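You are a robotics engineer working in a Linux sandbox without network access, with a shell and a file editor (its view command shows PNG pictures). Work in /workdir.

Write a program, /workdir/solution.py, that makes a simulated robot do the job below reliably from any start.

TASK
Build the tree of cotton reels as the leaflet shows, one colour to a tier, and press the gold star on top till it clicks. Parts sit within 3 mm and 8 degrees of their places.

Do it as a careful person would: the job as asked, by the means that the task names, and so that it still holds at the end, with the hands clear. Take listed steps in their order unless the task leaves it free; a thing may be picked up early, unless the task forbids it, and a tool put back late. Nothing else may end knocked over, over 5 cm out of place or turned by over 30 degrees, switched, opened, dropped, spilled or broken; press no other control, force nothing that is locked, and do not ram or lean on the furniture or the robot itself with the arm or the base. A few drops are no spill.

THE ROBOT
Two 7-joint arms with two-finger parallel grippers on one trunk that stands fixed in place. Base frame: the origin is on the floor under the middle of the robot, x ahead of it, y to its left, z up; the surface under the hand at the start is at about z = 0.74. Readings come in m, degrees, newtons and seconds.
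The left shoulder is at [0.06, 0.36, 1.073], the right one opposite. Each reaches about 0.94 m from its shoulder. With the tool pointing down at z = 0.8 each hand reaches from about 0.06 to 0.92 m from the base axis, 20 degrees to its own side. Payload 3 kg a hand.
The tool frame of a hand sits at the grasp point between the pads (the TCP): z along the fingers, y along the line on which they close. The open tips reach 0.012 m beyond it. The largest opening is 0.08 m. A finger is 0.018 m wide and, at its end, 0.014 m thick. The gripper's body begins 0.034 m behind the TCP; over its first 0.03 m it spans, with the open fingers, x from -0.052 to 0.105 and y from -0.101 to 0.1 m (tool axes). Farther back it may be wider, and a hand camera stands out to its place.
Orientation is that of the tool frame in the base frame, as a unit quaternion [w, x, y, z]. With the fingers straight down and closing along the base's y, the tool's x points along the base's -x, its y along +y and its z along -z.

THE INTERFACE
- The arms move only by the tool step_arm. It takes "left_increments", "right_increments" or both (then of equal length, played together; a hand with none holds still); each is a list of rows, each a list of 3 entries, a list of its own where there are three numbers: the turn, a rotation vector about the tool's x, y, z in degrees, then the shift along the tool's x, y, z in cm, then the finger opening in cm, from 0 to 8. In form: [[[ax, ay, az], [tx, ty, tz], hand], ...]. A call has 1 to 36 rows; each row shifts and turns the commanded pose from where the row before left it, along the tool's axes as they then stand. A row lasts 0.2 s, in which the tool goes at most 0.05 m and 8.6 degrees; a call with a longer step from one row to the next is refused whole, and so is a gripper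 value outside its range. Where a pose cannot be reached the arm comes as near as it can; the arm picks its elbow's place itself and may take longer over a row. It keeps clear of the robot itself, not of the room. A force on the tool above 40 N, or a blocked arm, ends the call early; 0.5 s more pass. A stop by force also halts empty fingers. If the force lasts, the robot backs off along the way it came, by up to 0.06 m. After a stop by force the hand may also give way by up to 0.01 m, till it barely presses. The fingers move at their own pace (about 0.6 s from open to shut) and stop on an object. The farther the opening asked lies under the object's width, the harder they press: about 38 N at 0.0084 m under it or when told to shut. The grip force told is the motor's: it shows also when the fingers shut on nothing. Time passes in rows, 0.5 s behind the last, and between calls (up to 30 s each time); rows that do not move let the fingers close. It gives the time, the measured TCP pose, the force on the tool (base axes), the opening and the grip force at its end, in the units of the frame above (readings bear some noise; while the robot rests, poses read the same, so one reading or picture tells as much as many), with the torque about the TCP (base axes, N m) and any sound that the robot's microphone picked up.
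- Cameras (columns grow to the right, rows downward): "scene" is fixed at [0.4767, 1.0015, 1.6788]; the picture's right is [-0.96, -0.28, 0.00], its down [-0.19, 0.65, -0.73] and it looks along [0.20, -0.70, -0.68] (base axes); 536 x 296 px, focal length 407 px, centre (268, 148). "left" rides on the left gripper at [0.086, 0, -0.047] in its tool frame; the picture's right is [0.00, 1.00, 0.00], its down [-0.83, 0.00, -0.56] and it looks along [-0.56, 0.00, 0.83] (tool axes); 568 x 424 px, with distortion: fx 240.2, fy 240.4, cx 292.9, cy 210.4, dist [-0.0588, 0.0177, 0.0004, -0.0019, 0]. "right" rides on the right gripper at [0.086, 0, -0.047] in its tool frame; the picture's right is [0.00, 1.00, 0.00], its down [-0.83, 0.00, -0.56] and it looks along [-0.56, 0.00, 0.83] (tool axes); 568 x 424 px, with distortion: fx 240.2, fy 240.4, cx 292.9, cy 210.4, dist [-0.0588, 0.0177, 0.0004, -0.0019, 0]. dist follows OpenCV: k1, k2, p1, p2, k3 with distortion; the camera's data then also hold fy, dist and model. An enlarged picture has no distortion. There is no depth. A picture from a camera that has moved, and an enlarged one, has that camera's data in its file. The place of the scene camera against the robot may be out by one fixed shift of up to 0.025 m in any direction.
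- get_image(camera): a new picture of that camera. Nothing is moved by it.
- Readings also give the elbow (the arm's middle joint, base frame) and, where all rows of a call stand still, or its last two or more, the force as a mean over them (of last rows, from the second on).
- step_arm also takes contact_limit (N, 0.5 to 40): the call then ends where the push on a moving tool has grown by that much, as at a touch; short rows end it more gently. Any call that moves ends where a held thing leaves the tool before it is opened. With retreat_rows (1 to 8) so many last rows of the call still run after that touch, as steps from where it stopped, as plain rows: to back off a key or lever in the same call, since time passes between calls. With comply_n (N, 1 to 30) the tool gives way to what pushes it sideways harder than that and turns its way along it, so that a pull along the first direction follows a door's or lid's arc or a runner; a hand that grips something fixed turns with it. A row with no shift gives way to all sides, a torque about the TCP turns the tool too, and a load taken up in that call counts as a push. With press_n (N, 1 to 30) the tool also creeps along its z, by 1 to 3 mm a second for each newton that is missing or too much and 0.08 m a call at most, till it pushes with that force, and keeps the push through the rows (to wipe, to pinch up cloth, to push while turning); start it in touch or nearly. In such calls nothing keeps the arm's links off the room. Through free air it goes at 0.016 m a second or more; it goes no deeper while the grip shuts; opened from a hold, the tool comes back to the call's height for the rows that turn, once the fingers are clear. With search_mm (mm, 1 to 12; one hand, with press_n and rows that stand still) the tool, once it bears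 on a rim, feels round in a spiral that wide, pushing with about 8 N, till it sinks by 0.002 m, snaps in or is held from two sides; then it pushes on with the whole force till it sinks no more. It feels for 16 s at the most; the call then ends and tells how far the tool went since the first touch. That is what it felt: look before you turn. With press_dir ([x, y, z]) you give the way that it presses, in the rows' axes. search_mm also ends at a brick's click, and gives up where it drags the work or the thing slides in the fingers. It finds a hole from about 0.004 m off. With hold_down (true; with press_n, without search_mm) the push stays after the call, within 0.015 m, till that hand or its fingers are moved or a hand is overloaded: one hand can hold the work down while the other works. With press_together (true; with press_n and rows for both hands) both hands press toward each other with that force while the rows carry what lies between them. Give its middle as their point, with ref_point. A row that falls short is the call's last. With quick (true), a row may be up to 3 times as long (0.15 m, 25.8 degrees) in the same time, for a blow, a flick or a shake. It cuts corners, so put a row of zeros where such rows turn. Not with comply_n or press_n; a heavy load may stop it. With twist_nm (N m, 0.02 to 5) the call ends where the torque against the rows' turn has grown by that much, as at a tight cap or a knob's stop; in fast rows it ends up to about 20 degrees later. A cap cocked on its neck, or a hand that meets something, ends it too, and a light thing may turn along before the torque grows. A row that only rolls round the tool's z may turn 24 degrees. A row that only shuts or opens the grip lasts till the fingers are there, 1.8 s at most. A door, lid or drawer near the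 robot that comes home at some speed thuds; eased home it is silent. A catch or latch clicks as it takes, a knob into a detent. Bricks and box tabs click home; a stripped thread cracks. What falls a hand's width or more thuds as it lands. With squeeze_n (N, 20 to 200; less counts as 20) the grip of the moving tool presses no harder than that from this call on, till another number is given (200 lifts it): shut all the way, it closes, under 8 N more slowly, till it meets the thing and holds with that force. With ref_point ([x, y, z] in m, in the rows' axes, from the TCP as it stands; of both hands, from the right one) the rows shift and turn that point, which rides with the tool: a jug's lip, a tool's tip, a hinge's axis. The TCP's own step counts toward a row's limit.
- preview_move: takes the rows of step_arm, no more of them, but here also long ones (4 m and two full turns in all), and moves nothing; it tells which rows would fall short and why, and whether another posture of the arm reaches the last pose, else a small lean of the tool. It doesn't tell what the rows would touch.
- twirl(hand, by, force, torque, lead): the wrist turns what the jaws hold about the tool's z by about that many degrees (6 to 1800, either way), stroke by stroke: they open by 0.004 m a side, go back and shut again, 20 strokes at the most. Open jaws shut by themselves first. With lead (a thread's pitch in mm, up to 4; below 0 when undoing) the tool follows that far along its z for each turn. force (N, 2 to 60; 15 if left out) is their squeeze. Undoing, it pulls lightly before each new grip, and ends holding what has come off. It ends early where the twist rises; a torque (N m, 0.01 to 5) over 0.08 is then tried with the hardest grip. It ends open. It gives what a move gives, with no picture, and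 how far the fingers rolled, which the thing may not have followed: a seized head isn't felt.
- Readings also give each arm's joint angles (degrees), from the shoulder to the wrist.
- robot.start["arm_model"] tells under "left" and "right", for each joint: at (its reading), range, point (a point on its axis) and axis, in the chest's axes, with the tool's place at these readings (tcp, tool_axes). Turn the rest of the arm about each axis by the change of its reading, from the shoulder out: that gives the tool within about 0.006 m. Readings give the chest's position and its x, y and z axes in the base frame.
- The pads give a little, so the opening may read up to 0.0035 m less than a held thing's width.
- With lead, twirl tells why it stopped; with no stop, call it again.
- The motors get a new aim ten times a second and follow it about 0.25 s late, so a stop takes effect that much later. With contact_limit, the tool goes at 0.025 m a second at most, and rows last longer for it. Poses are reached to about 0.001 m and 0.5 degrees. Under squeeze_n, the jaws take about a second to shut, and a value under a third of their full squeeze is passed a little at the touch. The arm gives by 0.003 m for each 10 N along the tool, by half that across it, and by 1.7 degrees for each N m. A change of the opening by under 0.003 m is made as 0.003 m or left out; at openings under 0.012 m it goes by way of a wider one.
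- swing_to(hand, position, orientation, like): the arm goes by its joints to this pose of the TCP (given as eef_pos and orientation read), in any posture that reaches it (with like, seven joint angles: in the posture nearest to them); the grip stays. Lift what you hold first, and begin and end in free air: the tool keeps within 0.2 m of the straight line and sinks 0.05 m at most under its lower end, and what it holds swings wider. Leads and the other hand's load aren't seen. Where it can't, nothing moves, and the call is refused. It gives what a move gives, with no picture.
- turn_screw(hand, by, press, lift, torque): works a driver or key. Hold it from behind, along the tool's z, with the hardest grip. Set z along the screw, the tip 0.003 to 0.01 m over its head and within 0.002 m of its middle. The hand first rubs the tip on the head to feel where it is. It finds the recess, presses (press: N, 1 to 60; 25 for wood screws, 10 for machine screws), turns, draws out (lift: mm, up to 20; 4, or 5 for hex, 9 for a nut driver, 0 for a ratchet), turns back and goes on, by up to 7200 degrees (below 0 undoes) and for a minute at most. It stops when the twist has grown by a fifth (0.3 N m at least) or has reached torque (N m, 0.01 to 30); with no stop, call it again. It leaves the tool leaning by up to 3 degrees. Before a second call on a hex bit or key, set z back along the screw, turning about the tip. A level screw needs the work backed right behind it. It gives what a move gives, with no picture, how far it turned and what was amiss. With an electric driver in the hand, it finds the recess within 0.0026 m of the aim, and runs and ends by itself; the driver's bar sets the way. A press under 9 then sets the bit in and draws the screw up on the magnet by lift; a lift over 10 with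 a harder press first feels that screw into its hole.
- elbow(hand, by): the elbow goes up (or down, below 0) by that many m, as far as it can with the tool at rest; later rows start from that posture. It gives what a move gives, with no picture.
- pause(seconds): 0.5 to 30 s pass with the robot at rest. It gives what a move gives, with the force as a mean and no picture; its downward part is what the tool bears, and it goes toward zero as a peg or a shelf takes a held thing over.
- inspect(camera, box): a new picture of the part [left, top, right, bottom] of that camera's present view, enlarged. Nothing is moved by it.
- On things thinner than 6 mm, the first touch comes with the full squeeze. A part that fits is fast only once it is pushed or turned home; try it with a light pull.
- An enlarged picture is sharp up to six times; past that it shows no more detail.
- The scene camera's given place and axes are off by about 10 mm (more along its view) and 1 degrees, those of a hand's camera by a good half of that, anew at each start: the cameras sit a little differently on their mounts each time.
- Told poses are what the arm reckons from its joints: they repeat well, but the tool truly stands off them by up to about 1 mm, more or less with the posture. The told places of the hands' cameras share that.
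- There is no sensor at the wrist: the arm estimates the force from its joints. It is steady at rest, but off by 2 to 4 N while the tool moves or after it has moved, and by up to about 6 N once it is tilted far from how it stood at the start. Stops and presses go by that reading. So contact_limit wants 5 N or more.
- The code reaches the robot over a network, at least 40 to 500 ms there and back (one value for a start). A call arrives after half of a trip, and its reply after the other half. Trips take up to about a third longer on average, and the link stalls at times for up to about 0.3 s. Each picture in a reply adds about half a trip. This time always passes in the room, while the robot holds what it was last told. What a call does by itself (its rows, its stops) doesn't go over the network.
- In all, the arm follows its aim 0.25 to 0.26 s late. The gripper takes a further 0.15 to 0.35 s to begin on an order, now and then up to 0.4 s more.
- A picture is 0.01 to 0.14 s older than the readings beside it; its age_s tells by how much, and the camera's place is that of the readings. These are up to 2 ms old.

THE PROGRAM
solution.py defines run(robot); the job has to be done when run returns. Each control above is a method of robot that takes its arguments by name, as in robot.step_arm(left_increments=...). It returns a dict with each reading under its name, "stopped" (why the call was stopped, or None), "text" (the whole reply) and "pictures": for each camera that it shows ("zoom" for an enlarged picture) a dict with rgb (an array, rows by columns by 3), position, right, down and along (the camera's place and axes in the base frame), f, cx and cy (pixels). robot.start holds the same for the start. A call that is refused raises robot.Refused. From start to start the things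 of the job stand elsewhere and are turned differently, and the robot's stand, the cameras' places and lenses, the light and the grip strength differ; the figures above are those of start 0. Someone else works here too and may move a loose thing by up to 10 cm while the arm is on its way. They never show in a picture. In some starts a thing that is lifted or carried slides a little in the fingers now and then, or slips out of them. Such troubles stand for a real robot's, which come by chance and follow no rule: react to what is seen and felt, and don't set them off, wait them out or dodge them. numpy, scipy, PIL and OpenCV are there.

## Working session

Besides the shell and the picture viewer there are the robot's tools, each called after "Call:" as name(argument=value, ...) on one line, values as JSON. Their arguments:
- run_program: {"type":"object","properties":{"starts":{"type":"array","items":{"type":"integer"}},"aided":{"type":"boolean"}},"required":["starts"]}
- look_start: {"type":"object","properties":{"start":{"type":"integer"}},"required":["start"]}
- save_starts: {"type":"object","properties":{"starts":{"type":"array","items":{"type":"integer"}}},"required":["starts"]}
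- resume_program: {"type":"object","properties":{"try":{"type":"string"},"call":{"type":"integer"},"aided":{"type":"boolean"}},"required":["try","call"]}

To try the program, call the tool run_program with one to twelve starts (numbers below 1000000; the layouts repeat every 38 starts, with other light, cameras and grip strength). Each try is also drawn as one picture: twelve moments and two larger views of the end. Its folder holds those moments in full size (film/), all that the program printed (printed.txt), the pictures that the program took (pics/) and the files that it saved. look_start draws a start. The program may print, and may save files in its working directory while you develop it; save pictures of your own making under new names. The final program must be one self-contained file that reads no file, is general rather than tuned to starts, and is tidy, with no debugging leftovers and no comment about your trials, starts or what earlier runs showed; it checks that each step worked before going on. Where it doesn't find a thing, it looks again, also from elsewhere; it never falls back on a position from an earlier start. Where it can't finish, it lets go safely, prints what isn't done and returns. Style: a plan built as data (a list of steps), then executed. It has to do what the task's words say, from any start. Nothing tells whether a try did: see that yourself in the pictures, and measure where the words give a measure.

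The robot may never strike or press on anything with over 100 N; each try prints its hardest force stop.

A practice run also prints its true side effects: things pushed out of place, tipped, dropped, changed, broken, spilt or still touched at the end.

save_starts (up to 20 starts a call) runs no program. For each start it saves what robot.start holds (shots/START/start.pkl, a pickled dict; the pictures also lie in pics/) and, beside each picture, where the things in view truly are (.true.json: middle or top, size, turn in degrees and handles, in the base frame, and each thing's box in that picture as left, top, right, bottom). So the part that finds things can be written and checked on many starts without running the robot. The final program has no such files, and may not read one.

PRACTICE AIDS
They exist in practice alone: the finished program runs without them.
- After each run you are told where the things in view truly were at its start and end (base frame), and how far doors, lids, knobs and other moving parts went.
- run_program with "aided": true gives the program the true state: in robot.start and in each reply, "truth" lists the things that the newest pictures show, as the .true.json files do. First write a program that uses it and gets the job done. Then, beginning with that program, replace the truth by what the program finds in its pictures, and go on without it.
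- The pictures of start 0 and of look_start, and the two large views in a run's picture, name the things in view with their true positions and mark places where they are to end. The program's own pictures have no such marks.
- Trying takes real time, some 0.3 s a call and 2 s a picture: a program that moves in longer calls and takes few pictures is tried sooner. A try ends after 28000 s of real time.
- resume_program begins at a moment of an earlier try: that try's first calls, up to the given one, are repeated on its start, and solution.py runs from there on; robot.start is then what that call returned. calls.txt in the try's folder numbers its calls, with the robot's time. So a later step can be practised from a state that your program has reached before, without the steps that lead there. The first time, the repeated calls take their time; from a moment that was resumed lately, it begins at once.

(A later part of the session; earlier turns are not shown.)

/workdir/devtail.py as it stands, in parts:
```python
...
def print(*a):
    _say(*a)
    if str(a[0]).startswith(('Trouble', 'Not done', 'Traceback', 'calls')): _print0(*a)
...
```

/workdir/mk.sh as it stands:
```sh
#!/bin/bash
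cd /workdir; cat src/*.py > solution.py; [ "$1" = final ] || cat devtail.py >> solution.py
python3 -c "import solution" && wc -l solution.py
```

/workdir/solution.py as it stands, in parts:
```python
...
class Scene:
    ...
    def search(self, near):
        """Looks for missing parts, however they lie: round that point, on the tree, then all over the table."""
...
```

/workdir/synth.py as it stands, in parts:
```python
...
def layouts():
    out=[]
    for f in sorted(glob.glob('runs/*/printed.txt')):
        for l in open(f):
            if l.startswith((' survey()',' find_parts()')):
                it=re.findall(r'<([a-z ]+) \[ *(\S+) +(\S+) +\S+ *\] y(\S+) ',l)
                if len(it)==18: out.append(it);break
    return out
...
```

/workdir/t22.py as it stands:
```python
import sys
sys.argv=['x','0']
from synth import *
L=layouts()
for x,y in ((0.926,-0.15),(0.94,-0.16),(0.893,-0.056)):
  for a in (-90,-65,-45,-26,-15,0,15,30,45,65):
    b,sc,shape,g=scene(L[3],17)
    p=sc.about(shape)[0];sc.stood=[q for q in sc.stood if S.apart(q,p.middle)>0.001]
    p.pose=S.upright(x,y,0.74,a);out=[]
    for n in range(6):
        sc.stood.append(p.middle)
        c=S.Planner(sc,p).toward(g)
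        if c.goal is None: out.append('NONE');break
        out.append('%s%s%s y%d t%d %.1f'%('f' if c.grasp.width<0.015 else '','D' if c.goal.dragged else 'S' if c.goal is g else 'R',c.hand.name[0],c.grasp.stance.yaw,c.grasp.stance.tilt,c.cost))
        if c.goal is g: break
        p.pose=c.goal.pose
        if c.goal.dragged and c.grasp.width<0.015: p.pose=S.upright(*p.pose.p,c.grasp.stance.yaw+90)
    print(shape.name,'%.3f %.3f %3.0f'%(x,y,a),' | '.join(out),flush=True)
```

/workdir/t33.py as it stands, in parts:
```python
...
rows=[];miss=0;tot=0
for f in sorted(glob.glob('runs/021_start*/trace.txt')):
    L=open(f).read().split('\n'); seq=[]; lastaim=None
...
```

View /workdir/runs/022_start56/film.png

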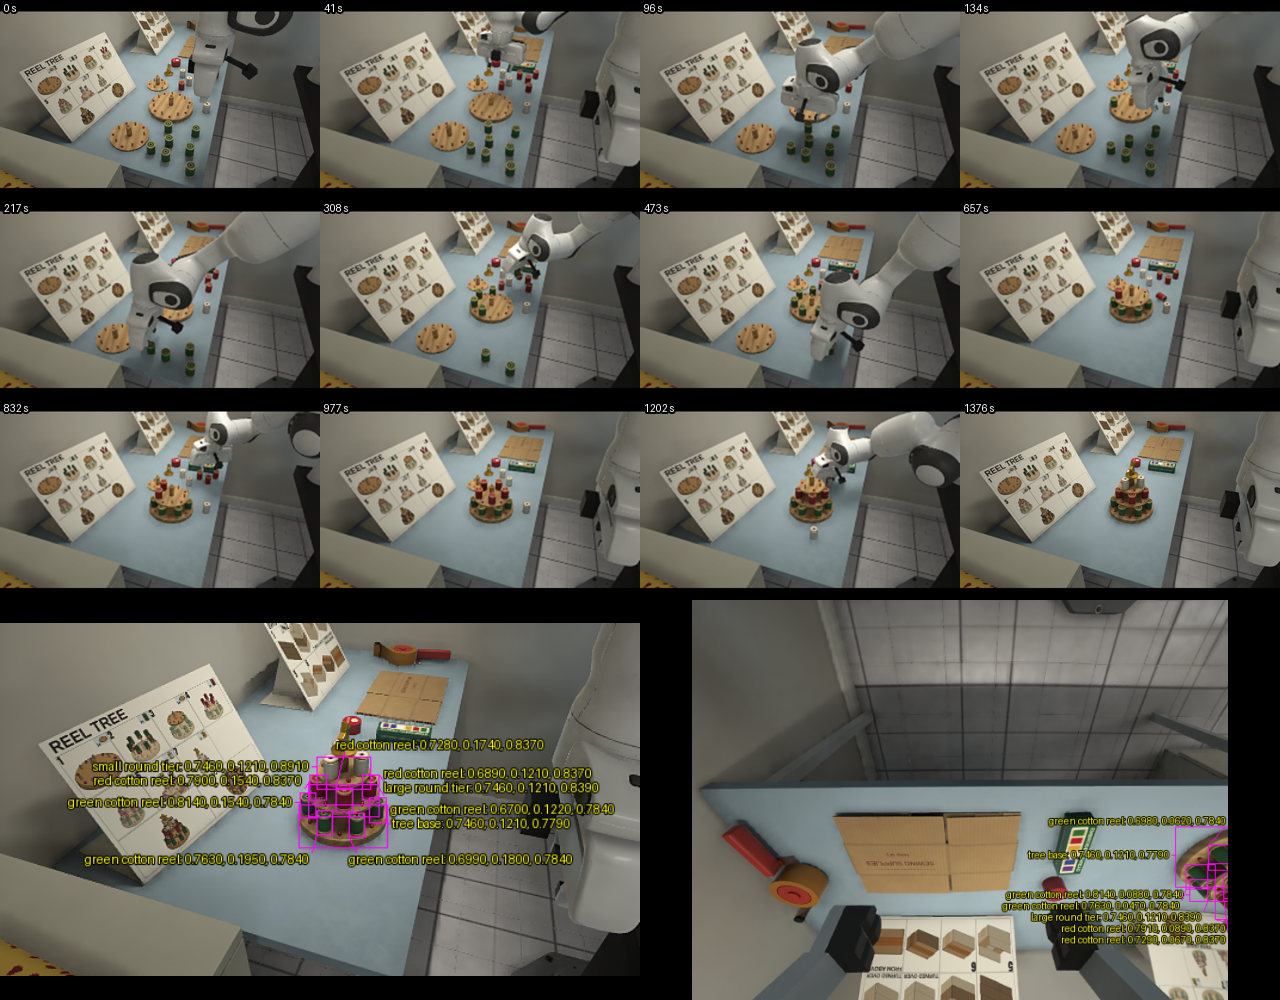

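```bash
cd /workdir && cat > ends.py <<'E'
import sys,glob,cv2,numpy as np
run=sys.argv[1]; tiles=[]
for d in sorted(glob.glob(f'runs/{run}_start*'),key=lambda d:int(d.split('start')[1])):
    a=cv2.imread(sorted(glob.glob(d+'/film/11_*'))[0])[70:290,250:440]; a=cv2.resize(a,(285,330),interpolation=cv2.INTER_CUBIC)
    z=cv2.imread(sorted(glob.glob(d+'/pics/*_zoom.png'),key=lambda f:int(f.split('/')[-1].split('_')[0]))[-1]); s=min(215/z.shape[1],330/z.shape[0]); z=cv2.resize(z,None,fx=s,fy=s,interpolation=cv2.INTER_AREA)
    t=np.zeros((330,500,3),np.uint8); t[:,:285]=a; t[:z.shape[0],285:285+z.shape[1]]=z[:330,:215]
    t=(255*(t/255.)**0.7).astype(np.uint8); cv2.putText(t,d.split('start')[1],(4,22),0,0.8,(255,255,255),2); tiles.append(t)
    txt=open(d+'/printed.txt').read(); tr=open(d+'/trace.txt').read() if glob.glob(d+'/trace.txt') else txt
    print(d,'clicked' if 'Done: press the star' in tr else 'NO CLICK','clear' if 'Done: take the hands clear' in tr else 'NOT FINISHED')
while len(tiles)%4: tiles.append(tiles[0]*0)
cv2.imwrite(f'v/ends{run}.png',np.vstack([np.hstack(tiles[i:i+4]) for i in range(0,len(tiles),4)]))
E
python ends.py 022; (timeout 500 python t22.py 2>&1 | cut -c1-150); sed -n 1,200p synth.py | cut -c1-170 | tail -32
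```

```text
runs/022_start43 clicked clear
runs/022_start50 clicked clear
runs/022_start52 clicked clear
runs/022_start53 clicked clear
runs/022_start54 clicked clear
runs/022_start55 clicked clear
runs/022_start56 clicked clear
runs/022_start57 clicked clear
runs/022_start58 clicked clear
runs/022_start59 clicked clear
runs/022_start60 clicked clear
runs/022_start61 clicked clear
star 0.926 -0.150 -90 fDr y0 t33 0.1 | fRr y0 t22 14.8 | fRr y90 t0 2.3 | Sl y0 t0 0.3
star 0.926 -0.150 -65 fDr y25 t33 -0.0 | fRr y25 t15 11.6 | fRr y90 t0 2.3 | Sl y0 t0 0.3
star 0.926 -0.150 -45 fDr y23 t33 0.8 | fRr y23 t15 11.8 | fRr y90 t0 2.3 | Sl y0 t0 0.3
star 0.926 -0.150 -26 fDr y19 t33 1.6 | fRr y19 t15 12.3 | fRr y90 t0 2.3 | Sl y0 t0 0.3
star 0.926 -0.150 -15 Dr y165 t-48 0.4 | Rr y-15 t22 4.3 | Sr y0 t22 2.5
star 0.926 -0.150   0 Dr y0 t38 -0.3 | Sr y0 t22 2.4
star 0.926 -0.150  15 Dr y15 t38 -0.1 | Rr y15 t22 4.2 | Sr y0 t22 2.6
star 0.926 -0.150  30 Dr y30 t38 -0.2 | Rr y30 t15 6.0 | Sr y0 t22 2.5
star 0.926 -0.150  45 fDr y0 t33 1.9 | fRr y0 t22 14.8 | fRr y90 t0 2.3 | Sl y0 t0 0.3
star 0.926 -0.150  65 fDr y-3 t33 1.0 | fRr y177 t-20 14.9 | Sl y0 t0 0.4
star 0.940 -0.160 -90 fDr y0 t38 0.5 | fRr y0 t22 15.1 | fRr y90 t8 2.7 | Sl y0 t0 0.3
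star 0.940 -0.160 -65 fDr y25 t38 0.5 | fRr y25 t22 12.0 | fRr y90 t8 2.7 | Sl y0 t0 0.3
star 0.940 -0.160 -45 fDr y23 t38 1.3 | fRr y23 t22 12.2 | fRr y90 t8 2.7 | Sl y0 t0 0.3
star 0.940 -0.160 -26 fDr y19 t38 2.1 | fRr y19 t22 12.6 | fRr y90 t8 2.7 | Sl y0 t0 0.3
star 0.940 -0.160 -15 fDr y30 t43 6.6 | fRr y29 t22 11.5 | fRr y90 t8 2.7 | Sl y0 t0 0.3
star 0.940 -0.160   0 NONE
star 0.940 -0.160  15 NONE
star 0.940 -0.160  30 NONE
star 0.940 -0.160  45 fDr y180 t-42 3.3 | fRr y0 t28 15.5 | fRr y90 t0 2.3 | Sl y0 t0 0.3
star 0.940 -0.160  65 fDr y-3 t38 1.5 | fRr y177 t-28 15.3 | Sl y0 t0 0.4
star 0.893 -0.056 -90 fDr y0 t28 0.2 | fRr y0 t15 14.7 | fRr y90 t0 2.3 | Sl y0 t0 0.3
star 0.893 -0.056 -65 fDr y25 t33 -0.4 | fRr y25 t15 11.3 | fRr y90 t0 2.3 | Sl y0 t0 0.3
star 0.893 -0.056 -45 fDr y45 t38 0.3 | fRr y45 t15 9.2 | fRr y90 t0 2.3 | Sl y0 t0 0.3
star 0.893 -0.056 -26 fDr y42 t38 1.1 | fRr y42 t15 9.5 | fRr y90 t0 2.3 | Sl y0 t0 0.3
star 0.893 -0.056 -15 fDr y30 t33 1.6 | fRr y29 t15 10.8 | fRr y90 t0 2.3 | Sl y0 t0 0.3
star 0.893 -0.056   0 Dr y0 t38 -0.3 | Sr y0 t22 2.5
star 0.893 -0.056  15 Dr y15 t33 -0.7 | Rr y15 t15 3.7 | Sr y0 t22 2.5
star 0.893 -0.056  30 Dr y30 t38 -0.6 | Rr y30 t15 5.6 | Sr y0 t22 2.5
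star 0.893 -0.056  45 Dr y45 t38 -0.1 | Rr y45 t15 7.8 | Sr y0 t22 2.5
star 0.893 -0.056  65 fDr y20 t28 1.4 | fRr y19 t15 11.9 | fRr y90 t0 2.3 | Sl y0 t0 0.3
    P=S.map_points(0.74);sc.bare=(P[...,0]>0.55)&(P[...,0]<0.98)&(np.abs(P[...,1])<0.46)
    steps=[s if s.action is S.Builder.fit_part else s._replace(details=(*s.details,S.POST)) for s in S.make_plan() if s.action in (S.Builder.fit_part,S.Builder.cap)]
    for st in steps[:placed]:
        shape,disc,sock=st.details;g=b.socket_goal(sc.seated(disc),sock)
        p=min(sc.about(shape),key=lambda p:S.apart(p.middle,g.pose.p));sc.loose.remove(p);sc.tree.append(S.Part(shape,g.pose))
    shape,disc,sock=steps[placed].details
    return b,sc,shape,b.socket_goal(sc.seated(disc),sock)
def show(c):
    if c.cost==np.inf: return 'NONE'
    s=c.grasp.stance
    return '%.2f %s y%.0f t%.0f w%.3f o%.3f -> %s l%.0f sway%.0f'%(c.cost,c.hand.name,s.yaw,s.tilt,c.grasp.width,c.grasp.opening,c.goal.pose.p.round(3),c.goal.pose.lean,c
if __name__=='__main__':
    L=layouts();print(len(L))
    for k in (0,7,8,13,14,17):
        b,sc,shape,g=scene(L[0],k);t=time.time()
        print(k,shape.name,show(S.Planner(sc,sc.about(shape)[0]).toward(g)),round(time.time()-t,1))
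    rng=np.random.default_rng(int(sys.argv[1]))
    for n in range(20):
        k=rng.choice([0,1,2,3,4,5,6,8,9,10,11,12,14,15,16])
        b,sc,shape,g=scene(L[rng.integers(len(L))],k)
        p=min(sc.about(shape),key=lambda p:S.apart(p.middle,g.pose.p));sc.loose.remove(p)
        gr=sc.ground()
        while True:
            xy=p.pose.p+np.r_[rng.normal(0,0.05,2),0];way=rng.uniform(0,180)
            q=S.Part(shape,S.resting(shape,S.turn('z',way)@S.turn('y',90)).shifted(xy),True)
            if xy[0]>0.57 and abs(xy[1])<0.44 and not gr.covered[S.map_cells(q.corners)].any(): break
        sc.loose.append(q);t=time.time()
        c=S.Planner(sc,q).toward(g);extra=''
        if c.cost==np.inf:
            try: c=b.make_room(q);extra='ROOM '+c.part.shape.name
            except S.Trouble as e: extra=str(e)
        print(k,xy.round(2),round(way),'gap %.3f'%S.distance_to(gr.covered)[S.map_cells(q.corners)].min(),show(c),extra,round(time.time()-t,1),flush=True)
```

View /workdir/v/ends022.png

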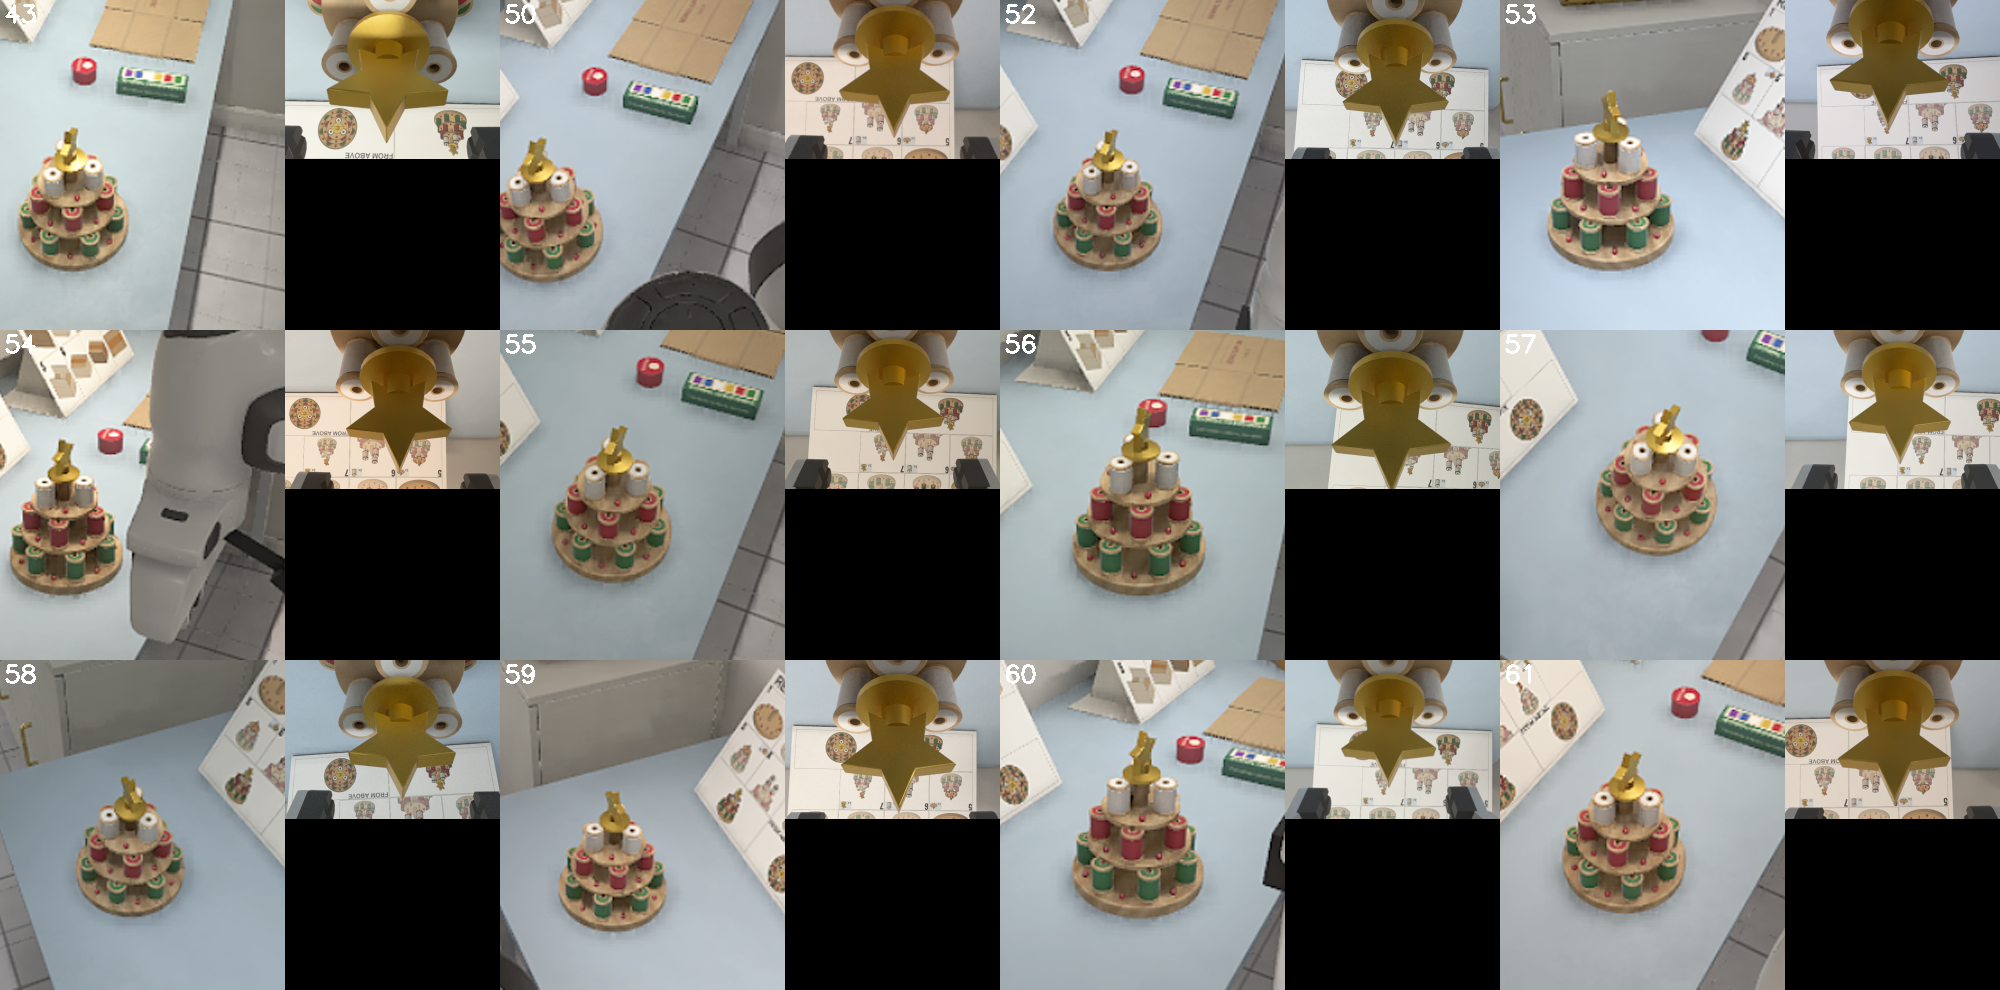

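```bash
cd /workdir && timeout 560 python synth.py 5 2>&1 | cut -c1-150
```

```text
21
0 green reel 0.76 left y-30 t0 w0.032 o0.050 -> [0.815 0.153 0.762] l0 sway0 0.3
7 large tier 4.13 left y0 t8 w0.020 o0.038 -> [0.747 0.12  0.807] l0 sway0 1.7
8 red reel 0.16 left y-30 t0 w0.032 o0.050 -> [0.792 0.153 0.815] l0 sway0 0.5
13 small tier 2.32 right y210 t-28 w0.020 o0.046 -> [ 0.829 -0.028  0.74 ] l0 sway0 1.6
14 white reel 1.79 right y15 t0 w0.032 o0.050 -> [ 0.64 -0.03  0.74] l0 sway0 0.8
17 star -0.79 right y-21 t28 w0.057 o0.080 -> [ 0.84  -0.183  0.74 ] l0 sway0 0.5
11 [ 0.72 -0.18  0.74] 74 gap 0.026 6.27 right y-16 t0 w0.044 o0.062 -> [ 0.69  -0.202  0.756] l90 sway0  4.7
1 [0.64 0.34 0.74] 117 gap 0.004 7.84 left y27 t0 w0.044 o0.062 -> [0.616 0.244 0.756] l90 sway0  5.0
12 [ 0.63 -0.19  0.74] 12 gap 0.080 5.59 right y12 t-42 w0.032 o0.050 -> [ 0.78 -0.11  0.74] l0 sway22  8.0
5 [0.71 0.32 0.74] 161 gap 0.042 6.46 left y-19 t22 w0.032 o0.050 -> [0.61 0.31 0.74] l0 sway22  2.6
15 [ 0.6  -0.1   0.74] 0 gap 0.096 4.93 right y0 t-48 w0.032 o0.050 -> [ 0.73 -0.08  0.74] l0 sway22  9.4
0 [0.67 0.22 0.74] 58 gap 0.006 7.58 left y-32 t0 w0.044 o0.062 -> [0.644 0.234 0.756] l90 sway0  6.0
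4 [0.67 0.37 0.74] 42 gap 0.004 9.11 left y42 t-10 w0.032 o0.050 -> [0.624 0.264 0.756] l90 sway0  8.4
0 [0.68 0.27 0.74] 169 gap 0.020 14.02 left y-101 t-28 w0.044 o0.062 -> [0.648 0.25  0.756] l90 sway0  3.1
4 [0.63 0.38 0.74] 40 gap 0.002 0.80 left y30 t0 w0.032 o0.050 -> [0.59 0.22 0.74] l0 sway0 ROOM green reel 1.1
5 [0.6  0.42 0.74] 35 gap 0.029 7.14 left y35 t0 w0.032 o0.050 -> [0.666 0.284 0.756] l90 sway0  10.9
2 [0.73 0.35 0.74] 128 gap 0.021 7.02 left y-52 t0 w0.032 o0.050 -> [0.664 0.274 0.756] l90 sway0  8.4
1 [0.64 0.2  0.74] 128 gap 0.011 7.12 left y-52 t22 w0.032 o0.050 -> [0.59 0.23 0.74] l0 sway22  3.6
8 [ 0.81 -0.08  0.74] 86 gap 0.013 12.08 right y86 t22 w0.032 o0.050 -> [0.65 0.24 0.74] l0 sway22  3.9
10 [ 0.65 -0.12  0.74] 168 gap 0.015 9.57 right y168 t22 w0.032 o0.050 -> [0.63 0.23 0.74] l0 sway22  9.0
10 [ 0.6  -0.09  0.74] 73 gap 0.059 5.87 left y-107 t22 w0.032 o0.050 -> [ 0.62 -0.04  0.74] l0 sway22  5.8
5 [0.66 0.42 0.74] 89 gap 0.012 8.74 left y-1 t0 w0.044 o0.062 -> [0.66  0.298 0.756] l90 sway0  9.1
8 [0.6  0.02 0.74] 82 gap 0.052 10.87 right y-8 t0 w0.044 o0.062 -> [0.626 0.044 0.756] l90 sway0  9.9
0 [0.81 0.21 0.74] 143 gap 0.002 9.67 left y-127 t-10 w0.044 o0.062 -> [0.666 0.274 0.756] l90 sway0  3.1
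9 [0.63 0.03 0.74] 38 gap 0.024 0.77 right y90 t0 w0.032 o0.050 -> [ 0.74 -0.1   0.74] l0 sway0 ROOM white reel 2.1
9 [0.63 0.05 0.74] 108 gap 0.022 10.48 right y18 t8 w0.044 o0.062 -> [ 0.626 -0.026  0.756] l90 sway0  3.9
```

```bash
cd /workdir && rm -rf src_v5 && cp -r src src_v5 && ./mk.sh final && python - <<'E'
import ast,re,collections
s=open('solution.py').read(); t=ast.parse(s)
print('lines',s.count('\n'),'long',[i for i,l in enumerate(s.split('\n'),1) if len(l)>120])
words=collections.Counter(re.findall(r'[A-Za-z_]\w*',s))
names=set()
for n in ast.walk(t):
    if isinstance(n,(ast.FunctionDef,ast.ClassDef)): names.add(n.name)
    if isinstance(n,ast.ImportFrom): names|={a.asname or a.name for a in n.names}
for n in t.body:
    if isinstance(n,ast.Assign): names|={x.id for tg in n.targets for x in ast.walk(tg) if isinstance(x,ast.Name)}
print('used once',[n for n in names if words[n]<2])
print('suspect',[l.strip() for l in s.split('\n') if re.search(r'open\(|pickle|truth|debug|imwrite|TODO|trial|earlier run|sleep',l)])
print([l.strip() for l in s.split('\n') if 'print(' in l])
E
tail -5 solution.py
```

```text
1851 solution.py
lines 1851 long []
used once ['run', 'on_plane', '__matmul__']
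suspect []
['print(f"Trouble: {trouble}")', 'print("Not done: " + "; ".join(later.text for later in plan[number:]))', 'print(f"Done: {step.text}")']
            for wind_up in (builder.free_hand, builder.stand_clear):
                with suppress(Trouble):
                    wind_up()
            return
        print(f"Done: {step.text}")
```

```bash
cd /workdir && grep -n "on_plane" -r src solution.py && ls src && grep -n -A16 "def on_plane" src/30_vision.py
```

```text
src/30_vision.py:22:    def on_plane(self, pixels, z):
solution.py:282:    def on_plane(self, pixels, z):
10_head.py
20_parts.py
30_vision.py
40_search.py
50_hand.py
60_planning.py
70_scene.py
80_job.py
22:    def on_plane(self, pixels, z):
23-        rays = self.rays(np.asarray(pixels, float))
24-        return self.pose.p + rays * (z - self.pose.p[2]) / rays[..., 2:]
25-
26-    def shows(self, points, margin=0):
27-        pixels = self.project(points)
28-        return np.all((pixels >= margin) & (pixels <= self.size - 1 - margin), axis=-1)
29-
30-    def scale(self, point):
31-        """Pixels to a metre at that point."""
32-        return self.f / max((point - self.pose.p) @ self.pose.R[:, 2], 0.02)
33-
34-    def box(self, points, margin=0):
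35-        """The corners of the part of the picture that holds the points."""
36-        pixels = self.project(points)
37-        low = np.clip(np.floor(pixels.min(axis=0)) - margin, 0, self.size)
38-        high = np.clip(np.ceil(pixels.max(axis=0)) + 1 + margin, 0, self.size)
```

```bash
cd /workdir && sed -i '22,25d' src/30_vision.py && sed -n 12,28p src/30_vision.py && ./mk.sh final && wc -l solution.py && python -c "import ast;ast.parse(open('solution.py').read());print('ok')" && python -m pyflakes solution.py 2>&1 | head; tail -30 solution.py
```

```text
    def project(self, points, pose=None):
        """The pixels at which points appear."""
        local = (pose or self.pose).inverse().apply(points)
        return local[..., :2] / np.maximum(local[..., 2:], 1e-3) * self.f + self.centre

    def rays(self, pixels):
        """The directions of pixels, scaled to go one unit along the camera's view."""
        flat = (pixels - self.centre) / self.f
        return np.concatenate([flat, np.ones_like(flat[..., :1])], axis=-1) @ self.pose.R.T

    def shows(self, points, margin=0):
        pixels = self.project(points)
        return np.all((pixels >= margin) & (pixels <= self.size - 1 - margin), axis=-1)

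    def scale(self, point):
        """Pixels to a metre at that point."""
        return self.f / max((point - self.pose.p) @ self.pose.R[:, 2], 0.02)
1847 solution.py
1847 solution.py
ok
python3.13: No module named pyflakes
        hand.lower(hand.aim.p[2] - place.p[2], TOUCH, shift=0.003)


Step = namedtuple("Step", "text action details")


def make_plan():
    plan = [Step("find the base", Builder.get_bearings, ()), Step("find the parts", Builder.find_parts, ())]
    for disc, reel, cover in LEAFLET:
        far_first = sorted(range(len(disc.pegs)), key=lambda peg: -disc.pegs[peg][0])
        for number, peg in enumerate(far_first, 1):
            plan.append(Step(f"put {reel.name} {number} on the {disc.name}", Builder.fit_part, (reel, disc, peg)))
        plan.append(Step(f"see that the {disc.name} has all its reels", Builder.check_reels, (reel, disc)))
        plan.append(Step(f"put the {cover.name} on the post of the {disc.name}", Builder.cap, (cover, disc)))
        if cover is not STAR:
            plan.append(Step(f"line the {cover.name} up with the base", Builder.true_up, (cover,)))
    return plan + [Step("press the star till it clicks", Builder.press_star, ()),
                   Step("take the hands clear", Builder.stand_clear, ())]


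def run(robot):
    builder, plan = Builder(robot), make_plan()
    for number, step in enumerate(plan):
        if not builder.carry_out(step):
            print("Not done: " + "; ".join(later.text for later in plan[number:]))
            for wind_up in (builder.free_hand, builder.stand_clear):
                with suppress(Trouble):
                    wind_up()
            return
        print(f"Done: {step.text}")
```

Call:
run_program(starts=[62,63,64,65,66,67,68,69,70,71,72,73])

```text
start 62: the program ran to its end; ended at 856 s after 608 calls; force stops 0; side effects: none; picture: runs/023_start62/film.png
truly, at the start (base frame, m): tree base middle [0.747, 0.12, 0.779], turned -90.0 degrees; green cotton reel middle [0.599, 0.403, 0.762], turned -65.0 degrees; green cotton reel middle [0.619, 0.336, 0.762], turned -19.0 degrees; green cotton reel middle [0.62, 0.267, 0.762], turned 10.0 degrees; green cotton reel middle [0.688, 0.415, 0.762], turned 56.0 degrees; green cotton reel middle [0.715, 0.339, 0.762], turned 98.0 degrees; green cotton reel middle [0.72, 0.282, 0.762], turned 118.0 degrees; green cotton reel middle [0.745, 0.398, 0.762], turned 169.0 degrees; large round tier middle [0.864, 0.33, 0.772], turned -73.0 degrees; red cotton reel middle [0.591, -0.167, 0.762], turned -114.0 degrees; red cotton reel middle [0.601, -0.1, 0.762], turned -79.0 degrees; red cotton reel middle [0.596, 0.013, 0.762], turned -45.0 degrees; red cotton reel middle [0.663, -0.189, 0.762], turned -13.0 degrees; red cotton reel middle [0.667, -0.129, 0.762], turned 29.0 degrees; small round tier middle [0.853, -0.038, 0.772], turned -96.0 degrees; white cotton reel middle [0.738, -0.063, 0.762], turned 97.0 degrees
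truly, at the end (base frame, m): tree base middle [0.744, 0.121, 0.779], turned -90.0 degrees; green cotton reel middle [0.668, 0.122, 0.784], turned -138.0 degrees; green cotton reel middle [0.762, 0.195, 0.784], turned -18.0 degrees; green cotton reel middle [0.813, 0.087, 0.784], turned 11.0 degrees; green cotton reel middle [0.696, 0.062, 0.784], turned 42.0 degrees; green cotton reel middle [0.761, 0.047, 0.784], turned 38.0 degrees; green cotton reel middle [0.813, 0.153, 0.784], turned 73.0 degrees; green cotton reel middle [0.697, 0.181, 0.784], turned 154.0 degrees; large round tier middle [0.744, 0.121, 0.839], turned -90.0 degrees; red cotton reel middle [0.688, 0.122, 0.837], turned -68.0 degrees; red cotton reel middle [0.727, 0.175, 0.837], turned -66.0 degrees; red cotton reel middle [0.789, 0.153, 0.837], turned -63.0 degrees; red cotton reel middle [0.727, 0.067, 0.837], turned 2.0 degrees; red cotton reel middle [0.789, 0.088, 0.837], turned 28.0 degrees; small round tier middle [0.744, 0.121, 0.891], turned -91.0 degrees; white cotton reel middle [0.762, 0.09, 0.889], turned 99.0 degrees
Done: find the base
Done: find the parts
Done: put green reel 1 on the base
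Done: put green reel 2 on the base
Done: put green reel 3 on the base
Done: put green reel 4 on the base
Done: put green reel 5 on the base
Done: put green reel 6 on the base
Done: put green reel 7 on the base
Done: see that the base has all its reels
Done: put the large tier on the post of the base
Done: line the large tier up with the base
Done: put red reel 1 on the large tier
Done: put red reel 2 on the large tier
Done: put red reel 3 on the large tier
Done: put red reel 4 on the large tier
Done: put red reel 5 on the large tier
Done: see that the large tier has all its reels
Done: put the small tier on the post of the large tier
Done: line the small tier up with the base
Done: put white reel 1 on the small tier
Done: put white reel 2 on the small tier
Done: put white reel 3 on the small tier
Done: see that the small tier has all its reels
Done: put the star on the post of the small tier
Done: press the star till it clicks
Done: take the hands clear

start 63: the program ran to its end; ended at 1115 s after 695 calls; force stops 0; side effects: none; picture: runs/023_start63/film.png
truly, at the start (base frame, m): tree base middle [0.747, 0.12, 0.779], turned -90.0 degrees; green cotton reel middle [0.619, 0.403, 0.762], turned -61.0 degrees; green cotton reel middle [0.604, 0.33, 0.762], turned -23.0 degrees; green cotton reel middle [0.603, 0.218, 0.762], turned 34.0 degrees; green cotton reel middle [0.685, 0.421, 0.762], turned 56.0 degrees; green cotton reel middle [0.684, 0.349, 0.762], turned 105.0 degrees; green cotton reel middle [0.676, 0.27, 0.762], turned 124.0 degrees; green cotton reel middle [0.742, 0.396, 0.762], turned -179.0 degrees; large round tier middle [0.849, 0.315, 0.772], turned -70.0 degrees; red cotton reel middle [0.627, -0.18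, 0.762], turned -96.0 degrees; red cotton reel middle [0.613, -0.099, 0.762], turned -78.0 degrees; red cotton reel middle [0.61, 0.007, 0.762], turned -42.0 degrees; red cotton reel middle [0.682, -0.19, 0.762], turned 22.0 degrees; red cotton reel middle [0.684, -0.103, 0.762], turned 25.0 degrees; small round tier middle [0.889, -0.037, 0.772], turned -72.0 degrees; white cotton reel middle [0.752, -0.022, 0.762], turned 94.0 degrees
truly, at the end (base frame, m): tree base middle [0.745, 0.12, 0.779], turned -90.0 degrees; green cotton reel middle [0.698, 0.061, 0.784], turned -76.0 degrees; green cotton reel middle [0.698, 0.18, 0.784], turned 8.0 degrees; green cotton reel middle [0.814, 0.088, 0.784], turned 33.0 degrees; green cotton reel middle [0.669, 0.121, 0.784], turned 55.0 degrees; green cotton reel middle [0.762, 0.046, 0.784], turned 74.0 degrees; green cotton reel middle [0.813, 0.153, 0.784], turned 124.0 degrees; green cotton reel middle [0.762, 0.194, 0.784], turned 166.0 degrees; large round tier middle [0.745, 0.12, 0.839], turned -90.0 degrees; red cotton reel middle [0.689, 0.121, 0.837], turned -111.0 degrees; red cotton reel middle [0.728, 0.174, 0.837], turned 73.0 degrees; red cotton reel middle [0.79, 0.153, 0.837], turned -57.0 degrees; red cotton reel middle [0.728, 0.067, 0.837], turned 36.0 degrees; red cotton reel middle [0.79, 0.088, 0.837], turned 23.0 degrees; small round tier middle [0.745, 0.12, 0.891], turned -89.0 degrees; white cotton reel middle [0.763, 0.09, 0.889], turned -13.0 degrees
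Done: find the base
Done: find the parts
Done: put green reel 1 on the base
Done: put green reel 2 on the base
Done: put green reel 3 on the base
Done: put green reel 4 on the base
Done: put green reel 5 on the base
Done: put green reel 6 on the base
Done: put green reel 7 on the base
Done: see that the base has all its reels
Done: put the large tier on the post of the base
Done: line the large tier up with the base
Done: put red reel 1 on the large tier
Done: put red reel 2 on the large tier
Trouble: the red reel has slipped out of the fingers
Done: put red reel 3 on the large tier
Done: put red reel 4 on the large tier
Done: put red reel 5 on the large tier
Done: see that the large tier has all its reels
Done: put the small tier on the post of the large tier
Done: line the small tier up with the base
Done: put white reel 1 on the small tier
Done: put white reel 2 on the small tier
Done: put white reel 3 on the small tier
Done: see that the small tier has all its reels
Done: put the star on the post of the small tier
Done: press the star till it clicks
Done: take the hands clear

start 64: the program ran to its end; ended at 981 s after 655 calls; force stops 0; side effects: none; picture: runs/023_start64/film.png
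truly, at the start (base frame, m): tree base middle [0.747, 0.12, 0.779], turned -90.0 degrees; green cotton reel middle [0.596, 0.409, 0.762], turned -59.0 degrees; green cotton reel middle [0.614, 0.333, 0.762], turned -11.0 degrees; green cotton reel middle [0.611, 0.13, 0.762], turned 22.0 degrees; green cotton reel middle [0.687, 0.397, 0.762], turned 54.0 degrees; green cotton reel middle [0.721, 0.328, 0.762], turned 109.0 degrees; green cotton reel middle [0.685, 0.265, 0.762], turned 95.0 degrees; green cotton reel middle [0.745, 0.398, 0.762], turned 169.0 degrees; large round tier middle [0.854, 0.318, 0.772], turned -75.0 degrees; red cotton reel middle [0.605, -0.155, 0.762], turned -130.0 degrees; red cotton reel middle [0.617, -0.091, 0.762], turned -86.0 degrees; red cotton reel middle [0.6, -0.009, 0.762], turned -44.0 degrees; red cotton reel middle [0.683, -0.189, 0.762], turned 8.0 degrees; red cotton reel middle [0.685, -0.085, 0.762], turned 54.0 degrees; small round tier middle [0.865, -0.035, 0.772], turned -70.0 degrees; white cotton reel middle [0.751, -0.028, 0.762], turned 76.0 degrees
truly, at the end (base frame, m): tree base middle [0.745, 0.12, 0.779], turned -90.0 degrees; green cotton reel middle [0.668, 0.121, 0.784], turned -103.0 degrees; green cotton reel middle [0.762, 0.195, 0.784], turned -11.0 degrees; green cotton reel middle [0.813, 0.088, 0.784], turned 7.0 degrees; green cotton reel middle [0.697, 0.18, 0.784], turned 41.0 degrees; green cotton reel middle [0.761, 0.046, 0.784], turned 93.0 degrees; green cotton reel middle [0.813, 0.153, 0.784], turned 97.0 degrees; green cotton reel middle [0.697, 0.061, 0.784], turned 155.0 degrees; large round tier middle [0.744, 0.12, 0.839], turned -90.0 degrees; red cotton reel middle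 [0.727, 0.067, 0.837], turned -56.0 degrees; red cotton reel middle [0.727, 0.174, 0.837], turned -56.0 degrees; red cotton reel middle [0.789, 0.153, 0.837], turned -44.0 degrees; red cotton reel middle [0.689, 0.12, 0.837], turned -6.0 degrees; red cotton reel middle [0.789, 0.088, 0.837], turned 54.0 degrees; small round tier middle [0.745, 0.12, 0.891], turned -92.0 degrees; white cotton reel middle [0.762, 0.089, 0.889], turned 76.0 degrees
Done: find the base
Done: find the parts
Done: put green reel 1 on the base
Done: put green reel 2 on the base
Done: put green reel 3 on the base
Done: put green reel 4 on the base
Done: put green reel 5 on the base
Done: put green reel 6 on the base
Done: put green reel 7 on the base
Done: see that the base has all its reels
Done: put the large tier on the post of the base
Done: line the large tier up with the base
Done: put red reel 1 on the large tier
Done: put red reel 2 on the large tier
Done: put red reel 3 on the large tier
Done: put red reel 4 on the large tier
Done: put red reel 5 on the large tier
Done: see that the large tier has all its reels
Done: put the small tier on the post of the large tier
Done: line the small tier up with the base
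Done: put white reel 1 on the small tier
Done: put white reel 2 on the small tier
Done: put white reel 3 on the small tier
Done: see that the small tier has all its reels
Done: put the star on the post of the small tier
Done: press the star till it clicks
Done: take the hands clear

start 65: the program ran to its end; ended at 947 s after 670 calls; force stops 0; side effects: none; picture: runs/023_start65/film.png
truly, at the start (base frame, m): tree base middle [0.747, 0.12, 0.779], turned -90.0 degrees; green cotton reel middle [0.613, 0.396, 0.762], turned -57.0 degrees; green cotton reel middle [0.605, 0.333, 0.762], turned -16.0 degrees; green cotton reel middle [0.598, 0.24, 0.762], turned 17.0 degrees; green cotton reel middle [0.688, 0.411, 0.762], turned 62.0 degrees; green cotton reel middle [0.688, 0.336, 0.762], turned 87.0 degrees; green cotton reel middle [0.679, 0.277, 0.762], turned 113.0 degrees; green cotton reel middle [0.745, 0.355, 0.762], turned -176.0 degrees; large round tier middle [0.849, 0.315, 0.772], turned -70.0 degrees; red cotton reel middle [0.592, -0.151, 0.762], turned -121.0 degrees; red cotton reel middle [0.589, -0.085, 0.762], turned -87.0 degrees; red cotton reel middle [0.611, -0.017, 0.762], turned -65.0 degrees; red cotton reel middle [0.687, -0.187, 0.762], turned -8.0 degrees; red cotton reel middle [0.749, -0.027, 0.762], turned 18.0 degrees; small round tier middle [0.855, -0.037, 0.772], turned -70.0 degrees; white cotton reel middle [0.651, -0.124, 0.762], turned 77.0 degrees
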